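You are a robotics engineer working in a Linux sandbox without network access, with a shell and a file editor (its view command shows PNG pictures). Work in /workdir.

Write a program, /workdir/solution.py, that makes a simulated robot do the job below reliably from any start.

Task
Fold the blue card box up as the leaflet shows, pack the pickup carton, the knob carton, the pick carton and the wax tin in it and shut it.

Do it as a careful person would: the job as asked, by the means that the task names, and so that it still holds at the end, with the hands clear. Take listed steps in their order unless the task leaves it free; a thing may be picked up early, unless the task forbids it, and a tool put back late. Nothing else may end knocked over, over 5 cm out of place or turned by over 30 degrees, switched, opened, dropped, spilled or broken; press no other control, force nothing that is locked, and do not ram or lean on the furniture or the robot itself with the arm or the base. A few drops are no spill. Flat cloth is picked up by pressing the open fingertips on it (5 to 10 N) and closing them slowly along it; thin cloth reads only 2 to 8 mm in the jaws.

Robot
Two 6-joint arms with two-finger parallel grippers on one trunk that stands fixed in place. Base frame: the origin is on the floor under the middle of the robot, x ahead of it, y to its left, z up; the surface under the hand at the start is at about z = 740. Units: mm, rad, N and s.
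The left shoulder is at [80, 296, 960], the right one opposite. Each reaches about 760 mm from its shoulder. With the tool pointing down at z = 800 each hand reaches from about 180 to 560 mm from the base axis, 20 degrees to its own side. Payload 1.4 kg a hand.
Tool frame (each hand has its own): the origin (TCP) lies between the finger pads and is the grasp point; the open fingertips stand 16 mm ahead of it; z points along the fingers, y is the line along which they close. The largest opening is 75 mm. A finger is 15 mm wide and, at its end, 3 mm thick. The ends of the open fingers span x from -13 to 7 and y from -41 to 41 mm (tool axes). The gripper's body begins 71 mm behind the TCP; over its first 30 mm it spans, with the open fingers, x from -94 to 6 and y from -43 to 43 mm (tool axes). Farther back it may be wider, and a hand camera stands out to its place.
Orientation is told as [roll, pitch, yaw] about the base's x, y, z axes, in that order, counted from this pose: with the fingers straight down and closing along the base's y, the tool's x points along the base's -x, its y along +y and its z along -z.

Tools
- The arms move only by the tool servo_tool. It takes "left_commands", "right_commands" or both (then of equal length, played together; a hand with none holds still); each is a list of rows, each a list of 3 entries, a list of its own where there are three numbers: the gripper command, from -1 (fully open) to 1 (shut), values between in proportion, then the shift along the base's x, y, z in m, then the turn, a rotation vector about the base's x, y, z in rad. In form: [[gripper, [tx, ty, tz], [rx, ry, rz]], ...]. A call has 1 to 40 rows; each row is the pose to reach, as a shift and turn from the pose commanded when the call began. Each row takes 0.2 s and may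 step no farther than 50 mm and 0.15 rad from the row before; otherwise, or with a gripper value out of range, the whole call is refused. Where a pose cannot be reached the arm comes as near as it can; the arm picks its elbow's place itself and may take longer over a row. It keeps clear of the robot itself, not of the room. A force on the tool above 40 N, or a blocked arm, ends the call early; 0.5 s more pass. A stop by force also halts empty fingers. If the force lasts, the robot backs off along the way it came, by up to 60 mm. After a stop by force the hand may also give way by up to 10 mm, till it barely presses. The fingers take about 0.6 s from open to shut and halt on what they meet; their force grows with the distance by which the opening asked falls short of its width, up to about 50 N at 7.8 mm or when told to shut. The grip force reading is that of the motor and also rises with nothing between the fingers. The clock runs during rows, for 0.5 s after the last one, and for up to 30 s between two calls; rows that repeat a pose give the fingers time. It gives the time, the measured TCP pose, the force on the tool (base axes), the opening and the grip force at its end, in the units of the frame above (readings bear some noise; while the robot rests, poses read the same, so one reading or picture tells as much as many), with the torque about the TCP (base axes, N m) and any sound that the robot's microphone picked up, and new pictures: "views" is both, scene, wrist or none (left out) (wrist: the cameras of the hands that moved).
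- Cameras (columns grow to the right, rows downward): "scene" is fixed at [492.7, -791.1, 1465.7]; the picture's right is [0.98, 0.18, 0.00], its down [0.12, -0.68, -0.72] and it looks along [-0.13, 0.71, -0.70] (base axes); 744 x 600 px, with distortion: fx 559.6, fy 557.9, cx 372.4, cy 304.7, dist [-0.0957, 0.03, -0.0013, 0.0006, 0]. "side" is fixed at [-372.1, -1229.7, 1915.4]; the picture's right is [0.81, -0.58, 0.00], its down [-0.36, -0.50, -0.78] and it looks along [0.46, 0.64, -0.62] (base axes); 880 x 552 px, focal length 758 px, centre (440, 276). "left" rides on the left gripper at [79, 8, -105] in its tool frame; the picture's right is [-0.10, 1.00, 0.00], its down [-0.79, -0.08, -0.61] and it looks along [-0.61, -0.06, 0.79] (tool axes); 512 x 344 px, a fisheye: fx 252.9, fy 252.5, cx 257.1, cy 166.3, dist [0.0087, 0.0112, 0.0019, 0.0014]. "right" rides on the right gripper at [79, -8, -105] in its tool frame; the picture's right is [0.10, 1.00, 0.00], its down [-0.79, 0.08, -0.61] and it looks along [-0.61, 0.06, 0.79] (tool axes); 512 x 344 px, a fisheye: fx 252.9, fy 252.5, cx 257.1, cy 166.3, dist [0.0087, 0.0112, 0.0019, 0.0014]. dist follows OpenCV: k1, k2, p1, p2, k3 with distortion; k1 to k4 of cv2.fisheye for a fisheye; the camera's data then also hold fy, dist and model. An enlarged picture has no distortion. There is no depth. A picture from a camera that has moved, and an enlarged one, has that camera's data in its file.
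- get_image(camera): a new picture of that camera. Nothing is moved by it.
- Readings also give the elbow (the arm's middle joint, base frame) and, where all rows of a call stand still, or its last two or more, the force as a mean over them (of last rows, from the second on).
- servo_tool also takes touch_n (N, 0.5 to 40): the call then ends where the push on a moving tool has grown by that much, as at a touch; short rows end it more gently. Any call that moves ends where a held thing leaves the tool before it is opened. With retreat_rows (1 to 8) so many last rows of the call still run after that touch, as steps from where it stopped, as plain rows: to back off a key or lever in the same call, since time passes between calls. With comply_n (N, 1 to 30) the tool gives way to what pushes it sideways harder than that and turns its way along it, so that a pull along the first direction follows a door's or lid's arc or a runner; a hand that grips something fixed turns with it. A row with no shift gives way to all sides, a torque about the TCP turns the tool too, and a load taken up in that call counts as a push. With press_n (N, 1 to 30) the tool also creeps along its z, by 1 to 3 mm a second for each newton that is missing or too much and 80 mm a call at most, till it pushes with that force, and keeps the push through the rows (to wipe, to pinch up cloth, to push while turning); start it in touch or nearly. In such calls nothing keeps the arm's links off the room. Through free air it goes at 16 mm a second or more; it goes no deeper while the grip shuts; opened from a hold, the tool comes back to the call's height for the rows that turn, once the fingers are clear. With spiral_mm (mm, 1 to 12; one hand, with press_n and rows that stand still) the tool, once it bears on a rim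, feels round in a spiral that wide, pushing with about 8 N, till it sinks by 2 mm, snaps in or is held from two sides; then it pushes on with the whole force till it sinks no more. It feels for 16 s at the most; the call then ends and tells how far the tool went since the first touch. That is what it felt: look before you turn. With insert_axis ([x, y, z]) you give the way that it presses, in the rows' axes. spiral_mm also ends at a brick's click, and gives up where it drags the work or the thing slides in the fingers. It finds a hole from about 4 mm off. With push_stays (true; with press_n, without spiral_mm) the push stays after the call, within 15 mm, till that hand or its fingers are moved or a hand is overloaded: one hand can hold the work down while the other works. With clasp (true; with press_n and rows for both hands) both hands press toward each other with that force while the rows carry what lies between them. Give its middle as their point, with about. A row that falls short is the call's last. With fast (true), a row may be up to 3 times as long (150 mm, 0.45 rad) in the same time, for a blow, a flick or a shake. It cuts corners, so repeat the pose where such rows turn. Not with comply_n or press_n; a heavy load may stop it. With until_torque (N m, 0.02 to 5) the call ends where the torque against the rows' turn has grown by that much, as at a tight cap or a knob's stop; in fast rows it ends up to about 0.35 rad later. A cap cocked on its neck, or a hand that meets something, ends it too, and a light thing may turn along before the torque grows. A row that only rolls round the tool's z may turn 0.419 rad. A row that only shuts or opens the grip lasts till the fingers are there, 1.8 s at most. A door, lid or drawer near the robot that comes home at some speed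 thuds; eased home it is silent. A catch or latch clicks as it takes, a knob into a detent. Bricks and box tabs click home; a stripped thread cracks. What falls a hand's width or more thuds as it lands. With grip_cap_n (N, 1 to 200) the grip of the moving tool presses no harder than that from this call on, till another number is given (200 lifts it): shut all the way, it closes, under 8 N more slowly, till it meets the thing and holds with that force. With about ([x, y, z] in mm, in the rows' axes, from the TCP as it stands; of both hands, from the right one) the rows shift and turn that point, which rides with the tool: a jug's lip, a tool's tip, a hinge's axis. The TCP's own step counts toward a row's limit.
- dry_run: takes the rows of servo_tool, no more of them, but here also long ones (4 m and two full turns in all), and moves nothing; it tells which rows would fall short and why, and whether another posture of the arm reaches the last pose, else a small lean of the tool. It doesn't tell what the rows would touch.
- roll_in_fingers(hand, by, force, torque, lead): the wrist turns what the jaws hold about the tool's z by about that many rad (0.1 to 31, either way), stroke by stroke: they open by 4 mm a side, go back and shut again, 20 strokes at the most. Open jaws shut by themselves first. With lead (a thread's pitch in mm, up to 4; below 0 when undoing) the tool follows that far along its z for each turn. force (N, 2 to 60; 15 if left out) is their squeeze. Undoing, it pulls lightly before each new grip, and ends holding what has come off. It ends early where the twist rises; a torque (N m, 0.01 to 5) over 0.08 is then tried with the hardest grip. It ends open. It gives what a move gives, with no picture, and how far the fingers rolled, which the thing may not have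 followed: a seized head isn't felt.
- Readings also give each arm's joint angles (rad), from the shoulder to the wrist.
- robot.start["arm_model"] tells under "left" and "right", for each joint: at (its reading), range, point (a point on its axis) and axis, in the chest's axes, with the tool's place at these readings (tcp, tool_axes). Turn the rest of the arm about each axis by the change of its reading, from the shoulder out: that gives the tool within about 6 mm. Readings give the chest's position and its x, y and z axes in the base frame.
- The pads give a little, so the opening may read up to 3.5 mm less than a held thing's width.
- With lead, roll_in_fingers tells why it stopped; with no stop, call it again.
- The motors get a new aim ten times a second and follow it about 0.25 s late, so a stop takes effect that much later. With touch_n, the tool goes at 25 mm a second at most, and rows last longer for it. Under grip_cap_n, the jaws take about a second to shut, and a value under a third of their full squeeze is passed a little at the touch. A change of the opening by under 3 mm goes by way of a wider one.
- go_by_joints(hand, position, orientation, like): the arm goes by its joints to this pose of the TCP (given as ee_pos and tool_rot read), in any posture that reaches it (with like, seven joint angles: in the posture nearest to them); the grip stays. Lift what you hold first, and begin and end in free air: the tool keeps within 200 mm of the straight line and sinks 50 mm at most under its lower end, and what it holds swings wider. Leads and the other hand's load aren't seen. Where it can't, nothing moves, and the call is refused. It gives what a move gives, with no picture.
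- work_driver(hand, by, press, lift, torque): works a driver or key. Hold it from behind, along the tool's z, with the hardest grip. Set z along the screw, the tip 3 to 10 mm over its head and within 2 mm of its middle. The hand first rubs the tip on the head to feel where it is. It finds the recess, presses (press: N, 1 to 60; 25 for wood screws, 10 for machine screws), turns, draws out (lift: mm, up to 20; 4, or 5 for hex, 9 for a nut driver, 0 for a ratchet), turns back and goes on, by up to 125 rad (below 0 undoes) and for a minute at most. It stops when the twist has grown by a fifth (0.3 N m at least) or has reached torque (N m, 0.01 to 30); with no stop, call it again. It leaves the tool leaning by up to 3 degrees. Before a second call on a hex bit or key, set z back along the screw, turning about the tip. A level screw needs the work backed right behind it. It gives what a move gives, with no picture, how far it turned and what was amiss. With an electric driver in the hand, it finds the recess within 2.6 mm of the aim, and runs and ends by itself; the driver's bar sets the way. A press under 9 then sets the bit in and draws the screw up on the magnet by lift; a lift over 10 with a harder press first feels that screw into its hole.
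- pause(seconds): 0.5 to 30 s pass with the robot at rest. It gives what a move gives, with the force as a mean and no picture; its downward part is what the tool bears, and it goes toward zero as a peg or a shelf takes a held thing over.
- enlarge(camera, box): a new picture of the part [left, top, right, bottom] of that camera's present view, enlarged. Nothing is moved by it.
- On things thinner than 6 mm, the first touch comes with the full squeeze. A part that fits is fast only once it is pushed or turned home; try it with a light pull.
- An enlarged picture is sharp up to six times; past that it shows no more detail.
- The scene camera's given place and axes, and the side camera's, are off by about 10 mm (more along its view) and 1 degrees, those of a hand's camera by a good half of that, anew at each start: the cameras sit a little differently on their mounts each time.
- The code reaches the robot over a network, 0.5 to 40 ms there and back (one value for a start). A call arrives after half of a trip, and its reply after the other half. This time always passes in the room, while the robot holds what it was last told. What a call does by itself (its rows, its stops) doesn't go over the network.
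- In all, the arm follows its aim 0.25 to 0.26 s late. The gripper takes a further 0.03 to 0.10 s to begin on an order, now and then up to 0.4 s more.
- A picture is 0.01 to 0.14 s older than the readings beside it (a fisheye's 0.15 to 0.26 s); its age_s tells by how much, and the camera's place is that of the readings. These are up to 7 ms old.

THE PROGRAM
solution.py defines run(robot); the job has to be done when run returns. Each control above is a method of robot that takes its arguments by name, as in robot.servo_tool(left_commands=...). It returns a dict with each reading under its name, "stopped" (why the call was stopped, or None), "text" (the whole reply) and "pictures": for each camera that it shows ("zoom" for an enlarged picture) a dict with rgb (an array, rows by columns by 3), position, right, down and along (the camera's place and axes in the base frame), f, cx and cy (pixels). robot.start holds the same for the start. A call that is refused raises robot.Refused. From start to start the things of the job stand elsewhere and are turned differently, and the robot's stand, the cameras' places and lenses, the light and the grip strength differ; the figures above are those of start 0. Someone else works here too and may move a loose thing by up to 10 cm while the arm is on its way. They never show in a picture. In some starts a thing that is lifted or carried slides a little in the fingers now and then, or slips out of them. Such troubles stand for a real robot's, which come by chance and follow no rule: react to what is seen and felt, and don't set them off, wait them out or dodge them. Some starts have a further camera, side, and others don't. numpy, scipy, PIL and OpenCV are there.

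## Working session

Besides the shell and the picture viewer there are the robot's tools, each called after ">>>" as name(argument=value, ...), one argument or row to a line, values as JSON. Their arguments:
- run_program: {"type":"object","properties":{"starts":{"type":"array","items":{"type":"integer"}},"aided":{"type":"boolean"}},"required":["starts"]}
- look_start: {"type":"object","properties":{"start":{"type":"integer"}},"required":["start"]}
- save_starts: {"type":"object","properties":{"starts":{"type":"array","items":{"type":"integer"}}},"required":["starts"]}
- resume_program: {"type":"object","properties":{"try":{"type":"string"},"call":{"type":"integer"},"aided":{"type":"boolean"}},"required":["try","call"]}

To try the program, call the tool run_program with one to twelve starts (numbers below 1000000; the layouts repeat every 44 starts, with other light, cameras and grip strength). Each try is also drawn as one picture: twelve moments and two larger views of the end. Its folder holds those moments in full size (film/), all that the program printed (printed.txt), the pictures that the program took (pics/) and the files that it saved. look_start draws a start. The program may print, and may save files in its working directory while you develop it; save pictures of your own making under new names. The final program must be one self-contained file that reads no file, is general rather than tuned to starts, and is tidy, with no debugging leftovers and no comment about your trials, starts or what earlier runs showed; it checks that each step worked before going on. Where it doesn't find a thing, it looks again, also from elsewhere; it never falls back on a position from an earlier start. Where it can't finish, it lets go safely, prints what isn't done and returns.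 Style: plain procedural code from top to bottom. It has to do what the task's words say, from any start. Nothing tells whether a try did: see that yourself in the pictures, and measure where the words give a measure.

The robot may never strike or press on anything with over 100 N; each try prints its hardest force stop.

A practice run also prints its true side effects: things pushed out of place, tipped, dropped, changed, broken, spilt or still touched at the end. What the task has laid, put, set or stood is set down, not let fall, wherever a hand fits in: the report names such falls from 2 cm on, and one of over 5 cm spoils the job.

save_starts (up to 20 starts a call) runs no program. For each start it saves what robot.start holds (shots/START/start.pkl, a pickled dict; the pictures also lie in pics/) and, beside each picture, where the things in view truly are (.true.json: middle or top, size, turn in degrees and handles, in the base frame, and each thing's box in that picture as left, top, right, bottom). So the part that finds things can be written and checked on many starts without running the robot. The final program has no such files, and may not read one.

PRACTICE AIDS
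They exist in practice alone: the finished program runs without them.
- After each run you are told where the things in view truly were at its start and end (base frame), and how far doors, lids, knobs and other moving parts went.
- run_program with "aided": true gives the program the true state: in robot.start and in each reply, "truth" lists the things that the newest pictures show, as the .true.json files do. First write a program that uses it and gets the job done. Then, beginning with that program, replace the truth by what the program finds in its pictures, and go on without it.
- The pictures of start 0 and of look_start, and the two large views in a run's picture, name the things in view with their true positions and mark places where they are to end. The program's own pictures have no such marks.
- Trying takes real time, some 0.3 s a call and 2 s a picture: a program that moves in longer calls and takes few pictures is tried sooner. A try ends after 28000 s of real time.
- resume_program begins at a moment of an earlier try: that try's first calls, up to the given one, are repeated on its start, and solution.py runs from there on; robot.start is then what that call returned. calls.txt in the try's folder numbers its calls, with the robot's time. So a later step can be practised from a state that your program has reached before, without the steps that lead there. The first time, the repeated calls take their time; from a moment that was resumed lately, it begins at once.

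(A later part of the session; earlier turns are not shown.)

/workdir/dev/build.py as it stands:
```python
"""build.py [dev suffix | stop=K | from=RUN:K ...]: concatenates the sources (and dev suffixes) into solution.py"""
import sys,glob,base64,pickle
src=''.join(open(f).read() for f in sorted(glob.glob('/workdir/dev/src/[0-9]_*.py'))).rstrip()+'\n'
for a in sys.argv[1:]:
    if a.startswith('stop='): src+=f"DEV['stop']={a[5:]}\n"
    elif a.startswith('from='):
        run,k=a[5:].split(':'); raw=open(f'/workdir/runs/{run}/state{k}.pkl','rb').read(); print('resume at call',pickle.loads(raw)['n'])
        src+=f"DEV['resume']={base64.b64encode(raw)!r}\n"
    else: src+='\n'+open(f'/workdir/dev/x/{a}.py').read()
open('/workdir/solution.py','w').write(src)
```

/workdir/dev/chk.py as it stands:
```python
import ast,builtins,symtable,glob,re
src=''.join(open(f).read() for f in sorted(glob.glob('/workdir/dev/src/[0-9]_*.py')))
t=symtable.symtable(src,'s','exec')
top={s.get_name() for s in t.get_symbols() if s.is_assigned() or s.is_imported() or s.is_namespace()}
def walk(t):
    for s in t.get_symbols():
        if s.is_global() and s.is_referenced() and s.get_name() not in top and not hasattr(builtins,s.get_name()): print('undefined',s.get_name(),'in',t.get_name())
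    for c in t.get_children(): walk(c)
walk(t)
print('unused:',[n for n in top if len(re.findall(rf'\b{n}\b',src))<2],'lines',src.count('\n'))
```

View /tmp/m.png

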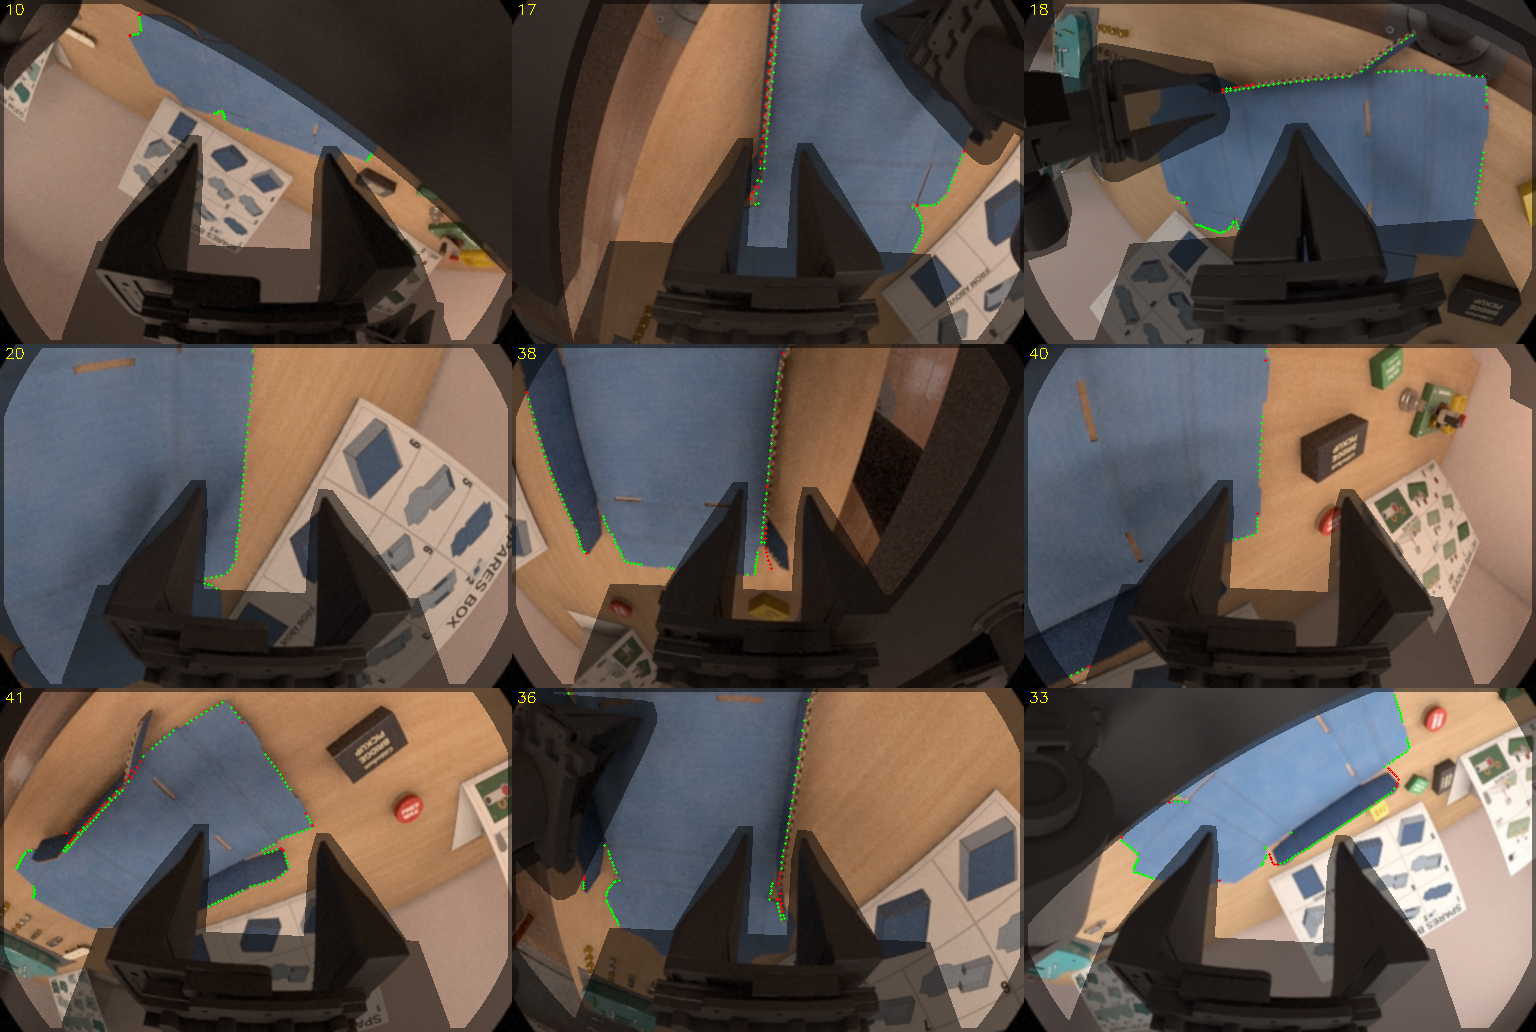

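```bash
cd /workdir/dev; wc -l src/*; python3 chk.py; python3 build.py log; ls -la /workdir/solution.py
```

```text
   160 src/1_arm.py
   109 src/2_box.py
   204 src/3_ways.py
   220 src/4_plan.py
   269 src/5_motion.py
   408 src/6_sight.py
   157 src/7_table.py
   125 src/8_look.py
   651 src/9_steps.py
  2303 total
unused: ['run'] lines 2303
-rw-r--r-- 1 agent agent 109703 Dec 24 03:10 /workdir/solution.py
```

```bash
cd /workdir/dev; cat src/1_arm* src/2_box*
```

```text
"""Folds the blue card box up, packs the four spares in it and shuts it.

The box is tracked as a jointed model that is fitted to the hand cameras' pictures; the same
fit calibrates the arms. Each fold is planned for both hands (one holds, one folds), played
with the expected forces fed forward, and measured before the next one begins.
Lengths are in mm, forces in N, and angles in degrees except for the arms' joints.
"""
import re
from collections import namedtuple
from itertools import product

import cv2
import numpy as np
from scipy import ndimage
from scipy.spatial.transform import Rotation

rad, deg, norm = np.radians, np.degrees, np.linalg.norm


class Setback(Exception):
    """A move went wrong; the step may be tried again."""


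class Failure(Exception):
    """A step cannot be finished."""


# ---------------------------------------------------------------- the arms

SIDE = {'left': 1, 'right': -1}
OTHER = {'left': 'right', 'right': 'left'}
TABLE = 740.0
UP = np.array([0.0, 0.0, 1.0])
DOWNWARD = np.diag([-1.0, 1.0, -1.0])
TIP = np.array([-3.0, 0.0, 16.0])  # the shut fingertips, in the tool's axes
JOINT_REF = rad([0, 0, 90, 90, 90, 0])
JOINT_MIN = np.array([-2.583, -1.535, 0.035, -1.535, 0.035, -2.059])
JOINT_MAX = np.array([3.019, 2.059, 3.054, 1.535, 3.106, 2.059])
JOINT_STIFFNESS = np.array([80, 80, 80, 10, 10, 10]) * 1000.0  # N mm a rad
JOINT_FRICTION = rad([0.3, 0.65, 0.5, 0.45, 0.35, 0.35])  # by how much a joint trails its aim

# A pose of the TCP, the opening, and the force and torque that the hand is to exert there.
Way = namedtuple('Way', 'p R gap load', defaults=(0.0, np.zeros(6)))


def spin(axis, angle):
    """Rotation matrices about the x, y or z axis (0, 1, 2); the angle is in rad."""
    c, s = np.cos(angle), np.sin(angle)
    i, j = (axis + 1) % 3, (axis + 2) % 3
    R = np.zeros(np.shape(angle) + (3, 3))
    R[..., axis, axis] = 1
    R[..., i, i] = R[..., j, j] = c
    R[..., j, i], R[..., i, j] = s, -s
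    return R


def from_rotvec(vector):
    return Rotation.from_rotvec(vector).as_matrix()


def to_rotvec(R):
    return Rotation.from_matrix(R).as_rotvec()


def sin(angle):
    return np.sin(rad(angle))


def cos(angle):
    return np.cos(rad(angle))


def wrapped(angle, period=360):
    return (angle + period / 2) % period - period / 2


def links(hand, q):
    """Origin and axes of the upper arm, the forearm, both wrist links and the tool."""
    s, d = SIDE[hand], np.asarray(q) - JOINT_REF
    R1 = spin(2, -s * d[..., 0])
    R2 = R1 @ spin(1, d[..., 1])
    R3 = R2 @ spin(1, d[..., 2])
    R4 = R3 @ spin(1, d[..., 3])
    R5 = R4 @ spin(0, s * d[..., 4])
    R6 = R5 @ spin(2, s * d[..., 5])
    shoulder = R1 @ [20, 0, 0] + [60, 300 * s, 960]
    elbow = shoulder + R2 @ [0, 0, 264]
    wrist = elbow + R3 @ [245, 0, 60]
    knuckle = wrist + R4 @ [0, 0, -74]
    return [(shoulder, R2), (elbow, R3), (wrist, R4), (knuckle, R5),
            (knuckle + R6 @ [-44, 0, -166.3], R6 @ DOWNWARD)]


def forward(hand, q):
    return links(hand, q)[-1]


def inverse(hand, p, R):
    """Joint angles for tool poses, and how far (rad) they are within the arm's range."""
    s, flange = SIDE[hand], R @ DOWNWARD
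    knuckle = p + flange @ [44, 0, 166.3] - [60, 300 * s, 960]
    azimuth = np.arctan2(knuckle[..., 1], knuckle[..., 0])
    M = spin(2, -azimuth) @ flange
    pitch = np.arctan2(M[..., 0, 2], M[..., 2, 2])
    tilt = np.arcsin(np.clip(-M[..., 1, 2], -1, 1))
    roll = np.arctan2(M[..., 1, 0], M[..., 1, 1])
    x = np.hypot(knuckle[..., 0], knuckle[..., 1]) - 20 + 74 * np.sin(pitch)
    z = knuckle[..., 2] + 74 * np.cos(pitch)
    upper, fore = 264, np.hypot(245, 60)
    stretch = (x * x + z * z - upper ** 2 - fore ** 2) / (2 * upper * fore)
    bend = np.arccos(np.clip(stretch, -1, 1))
    lift = np.arctan2(x, z) - np.arctan2(fore * np.sin(bend), upper + fore * np.cos(bend))
    elbow = bend - np.arctan2(245, 60)
    q = JOINT_REF + np.stack([-s * azimuth, lift, elbow, pitch - lift - elbow, s * tilt, s * roll], -1)
    return q, np.minimum(np.minimum(q - JOINT_MIN, JOINT_MAX - q).min(-1), 0.88 - stretch)


def joints_at(hand, pose):
    return inverse(hand, pose[0], pose[1])[0]


def joint_axes(hand, q):
    """Direction of each joint's axis and a point on it."""
    s = SIDE[hand]
    (shoulder, R2), (elbow, _), (wrist, R4), (knuckle, R5), _ = links(hand, q)
    axes = np.broadcast_arrays(-s * UP, R2[..., 1], R2[..., 1], R2[..., 1], s * R4[..., 0], s * R5[..., 2])
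    points = np.broadcast_arrays([60, 300 * s, 960], shoulder, elbow, wrist, knuckle, knuckle)
    return np.stack(axes, -2), np.stack(points, -2)


def joint_give(hand, q, load):
    """How far the soft joints give when the tool exerts this load."""
    axes, points = joint_axes(hand, q)
    torques = np.cross(forward(hand, q)[0][..., None, :] - points, load[..., None, :3]) + load[..., None, 3:]
    return (axes * torques).sum(-1) / JOINT_STIFFNESS


def force_to_shift(hand, q, shift):
    """The force at the tool under which the soft joints give by this shift."""
    axes, points = joint_axes(hand, q)
    rates = np.cross(axes, forward(hand, q)[0] - points)
    return np.linalg.solve(rates.T / JOINT_STIFFNESS @ rates, shift)


def fingertip(tip, R, gap=0.0, force=(0, 0, 0), finger=0, bearing=None):
    """The way point with a finger's tip (-1, 1; 0 is between them) at `tip`.

    The force acts at that same finger unless `bearing` names another.
    """
    def lever(f):
        return R @ (TIP + [0, f * gap / 2, 0])
    torque = np.cross(lever(finger if bearing is None else bearing), force)
    return Way(tip - lever(finger), R, gap, np.r_[force, torque])


def shifted(way, by):
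    """The same way point elsewhere and without its load."""
    return Way(way.p + by, way.R, way.gap)


# ---------------------------------------------------------------- the box
# Blank coordinates (u, v, w) start at the floor's middle: v runs toward the front wall, w up.
# '+' marks the side that is farther from the robot. A box state is a dict of the floor's
# x, y and turn, and of each panel's fold angle.

HALF_CARD = 1.5
Panel = namedtuple('Panel', 'parent hinge outward width outline')


def mirrored(half):
    return half + [(-u, v) for u, v in half[::-1]]


def make_panels():
    panels = {
        'floor': (None, (0, 0), (0, 1), 0, mirrored([(101.5, -81.4), (101.5, 81.4)])),
        'front': ('floor', (0, 81.4), (0, 1), 53.1, mirrored([(101.5, 81.4), (101.5, 134.5)])),
        'top': ('front', (0, 134.5), (0, 1), 6.6, mirrored([(98.5, 134.5), (98.5, 141.1)])),
        'inner': ('top', (0, 141.1), (0, 1), 50.9, mirrored([(98.5, 141.1), (96.5, 192)])),
        'back': ('floor', (0, -81.4), (0, -1), 53.1, mirrored([(101.5, -134.5), (101.5, -81.4)])),
        'lid': ('back', (0, -134.5), (0, -1), 153, mirrored([(97.1, -287.5), (97.1, -134.5)])),
        'flap': ('lid', (0, -287.5), (0, -1), 44.5, mirrored([(81, -332), (92, -287.5)]))}
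    for s, mark in ((1, '+'), (-1, '-')):
        for name, parent, (u, v), (du, dv), width, outline in (
                ('side', 'floor', (101.5, 0), (1, 0), 53.5,
                 [(101.5, -78.2), (155, -78.2), (155, 78.2), (101.5, 78.2)]),
                ('front ear', 'side' + mark, (128, 78.2), (0, 1), 59.3,
                 [(103.5, 78.2), (153.5, 78.2), (153.5, 118), (143, 137.5), (103.5, 137.5)]),
                ('back ear', 'side' + mark, (128, -78.2), (0, -1), 59.3,
                 [(104.5, -137.5), (143, -137.5), (153.5, -118), (153.5, -78.2), (104.5, -78.2)]),
                ('wing', 'lid', (97.1, -222), (1, 0), 45.9,
                 [(97.1, -280), (143, -262), (143, -187), (131, -166), (117, -151), (105, -142),
                  (97.1, -139.5)])):
            panels[name + mark] = (parent, (s * u, v), (s * du, dv), width, [(s * a, b) for a, b in outline][::s])
    return {name: Panel(*entry[:4], np.array(entry[4], float)) for name, entry in panels.items()}


PANELS = make_panels()
FOLDS = list(PANELS)[1:]
RIDGE = -287.5  # v of the crease between the lid and its flap


def hinge_axes(name):
    """In blank coordinates: along the hinge, outward over the panel, and up."""
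    du, dv = PANELS[name].outward
    return np.array([[dv, du, 0], [-du, dv, 0], [0, 0, 1.0]])


def frame(box, name='floor'):
    """Rotation and shift that take a panel's blank coordinates to the base frame."""
    if name == 'floor':
        return spin(2, rad(box['turn'])), np.array([box['x'], box['y'], TABLE + HALF_CARD])
    R, t = frame(box, PANELS[name].parent)
    if not box[name]:
        return R, t
    axes, pivot = hinge_axes(name), np.r_[PANELS[name].hinge, 0]
    fold = axes @ spin(0, rad(box[name])) @ axes.T
    return R @ fold, t + R @ (pivot - fold @ pivot)


def point(box, name, u, v, w=0.0):
    R, t = frame(box, name)
    return R @ [u, v, w] + t


def over_floor(box, u, v, height):
    return point(box, 'floor', u, v, height - HALF_CARD)


def hinge(box, name):
    """Middle of a panel's hinge and the axes that the panel has when it is unfolded."""
    R, t = frame(box, PANELS[name].parent)
    return R @ np.r_[PANELS[name].hinge, 0] + t, R @ hinge_axes(name)


def outline(box, name):
    R, t = frame(box, name)
    return PANELS[name].outline @ R[:, :2].T + t


def lineage(name):
    """The folds that move this panel."""
    return [] if name == 'floor' else [name] + lineage(PANELS[name].parent)


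def carried_by(names):
    return [other for other in FOLDS if set(names) & set(lineage(other))]


def bounds(name):
    """Outward normals and offsets of the planes that bound a panel, its two faces last."""
    corners = PANELS[name].outline
    edges = np.roll(corners, -1, 0) - corners
    normals = np.c_[edges[:, 1], -edges[:, 0], np.zeros(len(edges))] / norm(edges, axis=1)[:, None]
    return np.vstack([normals, UP, -UP]), np.r_[(normals[:, :2] * corners).sum(1), HALF_CARD, HALF_CARD]


BOUNDS = {name: bounds(name) for name in PANELS}


def states_between(a, b, count):
    return [{k: a[k] + (b[k] - a[k]) * s for k in a} for s in np.linspace(0, 1, count + 1)[1:]]


def leaning(box, yaw=0, lean_u=0, lean_v=0):
    """A downward tool, turned by yaw from the box's axes, its top leaning toward +u and +v."""
    return frame(box)[0] @ from_rotvec(rad([-lean_v, lean_u, 0])) @ spin(2, rad(yaw)) @ DOWNWARD
```

>>> run_program(
  starts=[0,5,7,10],
  aided=true,
)

```text
start 0: the program ran to its end; ended at 1040 s after 666 calls; force stops 0; side effects: order box front is still touched; order box inner is still touched; order box right dust is still touched; picture: runs/091_start0/film.png
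truly, at the start (base frame, mm): blue card box middle [354.0, -99.0, 741.0], turned -155.0 degrees; pickup carton middle [388.0, 181.0, 753.0], turned -76.0 degrees; blue card box inside top [355.0, -100.0, 743.0], turned -155.0 degrees; knob carton middle [244.0, 146.0, 752.0], turned -35.0 degrees; pick carton middle [293.0, 256.0, 749.0], turned 123.0 degrees; wax tin middle [518.0, 220.0, 749.0], turned 92.0 degrees; blue card box right front ear middle [192.0, -56.0, 741.0], turned to -0.0 degrees (shut 90.0, open 0.0); blue card box right side middle [238.0, -153.0, 741.0], turned to -0.0 degrees (shut 90.0, open 0.0); blue card box front wall middle [308.0, -1.0, 741.0], turned to -0.0 degrees (shut 90.0, open 0.0); blue card box wall top middle [295.0, 26.0, 741.0], turned to 0.0 degrees (shut 90.0, open 0.0); new roller middle [338.0, 360.0, 758.0], turned -70.0 degrees; blue card box inner wall middle [283.0, 53.0, 741.0], turned to 0.0 degrees (shut 90.0, open 0.0); blue card box right back ear middle [284.0, -250.0, 741.0], turned to 0.0 degrees (shut 90.0, open 0.0); blue card box back wall middle [400.0, -196.0, 741.0], turned to -0.0 degrees (shut 90.0, open 0.0); crank middle [353.0, 485.0, 805.0], turned -90.0 degrees; blue card box left front ear middle [424.0, 53.0, 741.0], turned to -0.0 degrees (shut 90.0, open 0.0)
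truly, at the end (base frame, mm): blue card box middle [389.0, -82.0, 937.0], turned -133.0 degrees; pickup carton middle [388.0, 181.0, 753.0], turned -76.0 degrees; blue card box inside top [389.0, -83.0, 939.0], turned -133.0 degrees; knob carton middle [244.0, 146.0, 752.0], turned -35.0 degrees; pick carton middle [293.0, 256.0, 749.0], turned 123.0 degrees; wax tin middle [518.0, 220.0, 749.0], turned 92.0 degrees; blue card box front wall middle [326.0, -24.0, 939.0], turned to 90.5 degrees (shut 90.0, open 0.0); blue card box inner wall middle [329.0, -28.0, 944.0], turned to 119.9 degrees (shut 90.0, open 0.0); blue card box wall top middle [318.0, -25.0, 966.0], turned to 59.6 degrees (shut 90.0, open 0.0); blue card box right front ear middle [279.0, -78.0, 925.0], turned to 89.9 degrees (shut 90.0, open 0.0); blue card box left front ear middle [376.0, 26.0, 956.0], turned to 89.9 degrees (shut 90.0, open 0.0); blue card box right lid wing middle [462.0, -303.0, 895.0], turned to -2.2 degrees (shut 90.0, open 0.0); blue card box right side middle [311.0, -154.0, 941.0], turned to 88.5 degrees (shut 90.0, open 0.0); blue card box right back ear middle [374.0, -235.0, 968.0], turned to -18.3 degrees (shut 90.0, open 0.0); blue card box left side middle [448.0, -8.0, 984.0], turned to 88.5 degrees (shut 90.0, open 0.0); blue card box back wall middle [462.0, -155.0, 951.0], turned to -36.8 degrees (shut 90.0, open 0.0)
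truly, parts that move: blue card box right front ear turns from 90 (shut) to 0 (open) degrees: -0 at the start, -20.9 to 158.1 on the way, 89.9 at the end; blue card box right side turns from 90 (shut) to 0 (open) degrees: -0 at the start, -0 to 143.8 on the way, 88.5 at the end; blue card box front wall turns from 90 (shut) to 0 (open) degrees: -0 at the start, -0.3 to 91.5 on the way, 90.5 at the end; blue card box wall top turns from 90 (shut) to 0 (open) degrees: 0 at the start, -0.7 to 60.1 on the way, 59.6 at the end; blue card box inner wall turns from 90 (shut) to 0 (open) degrees: 0 at the start, -0.4 to 129.7 on the way, 119.9 at the end; blue card box right back ear turns from 90 (shut) to 0 (open) degrees: 0 at the start, -20.9 to 0.5 on the way, -18.3 at the end; blue card box back wall turns from 90 (shut) to 0 (open) degrees: -0 at the start, -44.4 to 2.2 on the way, -36.8 at the end; blue card box left front ear turns from 90 (shut) to 0 (open) degrees: -0 at the start, -2.9 to 146.4 on the way, 89.9 at the end
FAILED in 3 the box cannot be made out

start 5: the program ran to its end; ended at 1082 s after 640 calls; force stops 0; side effects: order box is still touched; order box front is still touched; order box inner is still touched; picture: runs/091_start5/film.png
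truly, at the start (base frame, mm): blue card box middle [376.0, -138.0, 741.0], turned -155.0 degrees; pickup carton middle [516.0, 97.0, 753.0], turned 101.0 degrees; blue card box inside top [377.0, -140.0, 743.0], turned -155.0 degrees; knob carton middle [239.0, 124.0, 752.0], turned -170.0 degrees; pick carton middle [431.0, 266.0, 749.0], turned 63.0 degrees; wax tin middle [332.0, 144.0, 749.0], turned 94.0 degrees; blue card box front wall middle [329.0, -40.0, 741.0], turned to -0.0 degrees (shut 90.0, open 0.0); blue card box wall top middle [317.0, -13.0, 741.0], turned to 0.0 degrees (shut 90.0, open 0.0); new roller middle [338.0, 310.0, 758.0], turned -70.0 degrees; blue card box inner wall middle [304.0, 13.0, 741.0], turned to 0.0 degrees (shut 90.0, open 0.0); blue card box right front ear middle [214.0, -96.0, 741.0], turned to -0.0 degrees (shut 90.0, open 0.0); blue card box right side middle [260.0, -193.0, 741.0], turned to 0.0 degrees (shut 90.0, open 0.0); blue card box left front ear middle [446.0, 14.0, 741.0], turned to -0.0 degrees (shut 90.0, open 0.0); blue card box left side middle [492.0, -84.0, 741.0], turned to -0.0 degrees (shut 90.0, open 0.0); crank middle [353.0, 435.0, 805.0], turned -90.0 degrees; blue card box back wall middle [422.0, -236.0, 741.0], turned to 0.0 degrees (shut 90.0, open 0.0)
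truly, at the end (base frame, mm): blue card box middle [436.0, -56.0, 835.0], turned -118.0 degrees; pickup carton middle [516.0, 97.0, 753.0], turned 101.0 degrees; blue card box inside top [437.0, -56.0, 836.0], turned -118.0 degrees; knob carton middle [239.0, 124.0, 752.0], turned -170.0 degrees; pick carton middle [431.0, 266.0, 749.0], turned 63.0 degrees; wax tin middle [332.0, 144.0, 749.0], turned 94.0 degrees; blue card box front wall middle [369.0, -15.0, 869.0], turned to 90.5 degrees (shut 90.0, open 0.0); blue card box inner wall middle [374.0, -18.0, 872.0], turned to 119.9 degrees (shut 90.0, open 0.0); blue card box wall top middle [376.0, -16.0, 897.0], turned to 59.6 degrees (shut 90.0, open 0.0); blue card box right front ear middle [337.0, -80.0, 877.0], turned to 89.9 degrees (shut 90.0, open 0.0); blue card box right side middle [391.0, -143.0, 872.0], turned to 89.6 degrees (shut 90.0, open 0.0); blue card box left front ear middle [406.0, 47.0, 862.0], turned to 89.9 degrees (shut 90.0, open 0.0); blue card box left side middle [488.0, 35.0, 850.0], turned to 88.5 degrees (shut 90.0, open 0.0); blue card box right back ear middle [487.0, -173.0, 859.0], turned to 46.0 degrees (shut 90.0, open 0.0); blue card box back wall middle [530.0, -108.0, 824.0], turned to 2.2 degrees (shut 90.0, open 0.0); blue card box left back ear middle [581.0, -17.0, 839.0], turned to -0.7 degrees (shut 90.0, open 0.0)
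truly, parts that move: blue card box front wall turns from 90 (shut) to 0 (open) degrees: -0 at the start, -0.4 to 90.8 on the way, 90.5 at the end; blue card box wall top turns from 90 (shut) to 0 (open) degrees: 0 at the start, -0.5 to 60.4 on the way, 59.6 at the end; blue card box inner wall turns from 90 (shut) to 0 (open) degrees: 0 at the start, 0 to 125.4 on the way, 119.9 at the end; blue card box right front ear turns from 90 (shut) to 0 (open) degrees: -0 at the start, -70.4 to 162 on the way, 89.9 at the end; blue card box right side turns from 90 (shut) to 0 (open) degrees: 0 at the start, 0 to 158.6 on the way, 89.6 at the end; blue card box left front ear turns from 90 (shut) to 0 (open) degrees: -0 at the start, -9.4 to 146.2 on the way, 89.9 at the end; blue card box left side turns from 90 (shut) to 0 (open) degrees: -0 at the start, -0 to 139.2 on the way, 88.5 at the end; blue card box back wall turns from 90 (shut) to 0 (open) degrees: 0 at the start, -16.6 to 2.2 on the way, 2.2 at the end
FAILED in 3 the box cannot be made out

start 7: the program ran to its end; ended at 191 s after 119 calls; force stops 0; side effects: none; picture: runs/091_start7/film.png
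truly, at the start (base frame, mm): blue card box middle [296.0, -186.0, 741.0], turned -174.0 degrees; pickup carton middle [512.0, 128.0, 753.0], turned -179.0 degrees; blue card box inside top [296.0, -188.0, 743.0], turned -174.0 degrees; knob carton middle [495.0, -55.0, 752.0], turned 11.0 degrees; pick carton middle [494.0, 51.0, 749.0], turned 45.0 degrees; wax tin middle [333.0, 83.0, 749.0], turned 168.0 degrees; new roller middle [288.0, 210.0, 758.0], turned -70.0 degrees; blue card box inner wall middle [278.0, -20.0, 741.0], turned to 0.0 degrees (shut 90.0, open 0.0); blue card box back wall middle [307.0, -294.0, 741.0], turned to 0.0 degrees (shut 90.0, open 0.0); blue card box left side middle [423.0, -173.0, 741.0], turned to -0.0 degrees (shut 90.0, open 0.0); blue card box wall top middle [281.0, -49.0, 741.0], turned to 0.0 degrees (shut 90.0, open 0.0); blue card box left back ear middle [434.0, -280.0, 741.0], turned to 0.0 degrees (shut 90.0, open 0.0); crank middle [303.0, 335.0, 805.0], turned -90.0 degrees; blue card box front wall middle [284.0, -78.0, 741.0], turned to -0.0 degrees (shut 90.0, open 0.0); blue card box left front ear middle [412.0, -66.0, 741.0], turned to -0.0 degrees (shut 90.0, open 0.0); small black nut middle [326.0, 337.0, 779.0], turned -90.0 degrees
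truly, at the end (base frame, mm): blue card box middle [301.0, -193.0, 741.0], turned -176.0 degrees; pickup carton middle [512.0, 128.0, 753.0], turned -179.0 degrees; blue card box inside top [301.0, -194.0, 743.0], turned -176.0 degrees; knob carton middle [495.0, -55.0, 752.0], turned 11.0 degrees; pick carton middle [494.0, 51.0, 749.0], turned 45.0 degrees; wax tin middle [333.0, 83.0, 749.0], turned 168.0 degrees; blue card box front wall middle [293.0, -85.0, 742.0], turned to 0.1 degrees (shut 90.0, open 0.0); blue card box wall top middle [290.0, -55.0, 742.0], turned to -0.0 degrees (shut 90.0, open 0.0); blue card box left front ear middle [400.0, -77.0, 767.0], turned to -1.4 degrees (shut 90.0, open 0.0); blue card box left side middle [408.0, -185.0, 768.0], turned to 77.3 degrees (shut 90.0, open 0.0); blue card box inner wall middle [288.0, -26.0, 742.0], turned to -0.0 degrees (shut 90.0, open 0.0); blue card box right front ear middle [165.0, -95.0, 742.0], turned to 0.0 degrees (shut 90.0, open 0.0); blue card box back wall middle [309.0, -301.0, 741.0], turned to 0.0 degrees (shut 90.0, open 0.0); blue card box right side middle [173.0, -203.0, 742.0], turned to 0.0 degrees (shut 90.0, open 0.0); blue card box left back ear middle [417.0, -292.0, 767.0], turned to -1.4 degrees (shut 90.0, open 0.0); blue card box right back ear middle [181.0, -310.0, 742.0], turned to 0.0 degrees (shut 90.0, open 0.0)
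truly, parts that move: blue card box inner wall turns from 90 (shut) to 0 (open) degrees: 0 at the start, 0 to 0 on the way, -0 at the end; blue card box back wall turns from 90 (shut) to 0 (open) degrees: 0 at the start, -0.1 to 0.1 on the way, 0 at the end; blue card box left side turns from 90 (shut) to 0 (open) degrees: -0 at the start, -0 to 135.1 on the way, 77.3 at the end; blue card box wall top turns from 90 (shut) to 0 (open) degrees: 0 at the start, 0 to 0 on the way, -0 at the end; blue card box left back ear turns from 90 (shut) to 0 (open) degrees: 0 at the start, -1.5 to 0.3 on the way, -1.4 at the end; blue card box front wall turns from 90 (shut) to 0 (open) degrees: -0 at the start, -0 to 0.2 on the way, 0.1 at the end; blue card box left front ear turns from 90 (shut) to 0 (open) degrees: -0 at the start, -1.5 to 0.1 on the way, -1.4 at the end; blue card box lid flap turns from 90 (shut) to 0 (open) degrees: -0 at the start, -0 to -0 on the way, -0 at the end
FAILED in 1 stopped in row 9 (left hand): the arm was blocked (hand on something outside); the commanded pose is now the measured one

start 10: the program ran to its end; ended at 1024 s after 628 calls; force stops 2, the hardest at 40 N; side effects: order box inner is still touched; picture: runs/091_start10/film.png
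truly, at the start (base frame, mm): blue card box middle [370.0, -212.0, 741.0], turned -151.0 degrees; pickup carton middle [521.0, 118.0, 753.0], turned 2.0 degrees; blue card box inside top [371.0, -214.0, 743.0], turned -151.0 degrees; knob carton middle [480.0, 55.0, 752.0], turned -174.0 degrees; pick carton middle [267.0, 52.0, 749.0], turned -149.0 degrees; wax tin middle [196.0, 181.0, 749.0], turned 152.0 degrees; red thumb nut middle [303.0, 420.0, 813.0], turned -90.0 degrees; small black nut middle [326.0, 453.0, 779.0], turned -90.0 degrees; brass guide roller middle [326.0, 453.0, 767.0], turned -90.0 degrees; rusty roller middle [303.0, 420.0, 778.0], turned -90.0 degrees; crank middle [303.0, 385.0, 805.0], turned -90.0 degrees; small black nut middle [326.0, 387.0, 779.0], turned -90.0 degrees; brass guide roller middle [326.0, 387.0, 767.0], turned -90.0 degrees; blue card box front wall middle [318.0, -117.0, 741.0], turned to -0.0 degrees (shut 90.0, open 0.0); blue card box wall top middle [304.0, -91.0, 741.0], turned to 0.0 degrees (shut 90.0, open 0.0); blue card box inner wall middle [290.0, -65.0, 741.0], turned to 0.0 degrees (shut 90.0, open 0.0)
truly, at the end (base frame, mm): blue card box middle [383.0, -218.0, 742.0], turned -178.0 degrees; pickup carton middle [521.0, 118.0, 753.0], turned 1.0 degrees; blue card box inside top [383.0, -220.0, 743.0], turned -178.0 degrees; knob carton middle [423.0, 164.0, 752.0], turned 179.0 degrees; pick carton middle [278.0, 167.0, 749.0], turned 149.0 degrees; wax tin middle [196.0, 181.0, 749.0], turned 152.0 degrees; blue card box inner wall middle [377.0, -52.0, 749.0], turned to 13.3 degrees (shut 90.0, open 0.0); blue card box wall top middle [378.0, -80.0, 742.0], turned to 2.7 degrees (shut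 90.0, open 0.0); blue card box front wall middle [379.0, -110.0, 742.0], turned to 0.2 degrees (shut 90.0, open 0.0); blue card box back wall middle [387.0, -326.0, 742.0], turned to -0.2 degrees (shut 90.0, open 0.0); blue card box right side middle [282.0, -222.0, 768.0], turned to 90.1 degrees (shut 90.0, open 0.0); blue card box right back ear middle [271.0, -326.0, 768.0], turned to -29.6 degrees (shut 90.0, open 0.0); blue card box right front ear middle [308.0, -141.0, 768.0], turned to 87.5 degrees (shut 90.0, open 0.0); blue card box left back ear middle [493.0, -321.0, 768.0], turned to -0.8 degrees (shut 90.0, open 0.0); blue card box left front ear middle [457.0, -134.0, 772.0], turned to 83.3 degrees (shut 90.0, open 0.0); blue card box left side middle [489.0, -214.0, 768.0], turned to 81.2 degrees (shut 90.0, open 0.0)
truly, parts that move: blue card box front wall turns from 90 (shut) to 0 (open) degrees: -0 at the start, -0.5 to 91.5 on the way, 0.2 at the end; blue card box wall top turns from 90 (shut) to 0 (open) degrees: 0 at the start, -0.6 to 76.9 on the way, 2.7 at the end; blue card box inner wall turns from 90 (shut) to 0 (open) degrees: 0 at the start, 0 to 126.9 on the way, 13.3 at the end; blue card box left front ear turns from 90 (shut) to 0 (open) degrees: -0 at the start, -4.9 to 145 on the way, 83.3 at the end; blue card box left side turns from 90 (shut) to 0 (open) degrees: -0 at the start, -0 to 137 on the way, 81.2 at the end; blue card box right lid wing turns from 90 (shut) to 0 (open) degrees: 0 at the start, 0 to 0 on the way, 0 at the end; blue card box back wall turns from 90 (shut) to 0 (open) degrees: -0 at the start, -1.3 to 2 on the way, -0.2 at the end; blue card box lid turns from 90 (shut) to 0 (open) degrees: -0 at the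 start, -0.4 to 1.8 on the way, 0.1 at the end
FAILED in 3 stopped in row 4 (left hand): the force on the tool passed its limit at 40 N (the readings are from after the stop); the commanded pose is now the measured one
```

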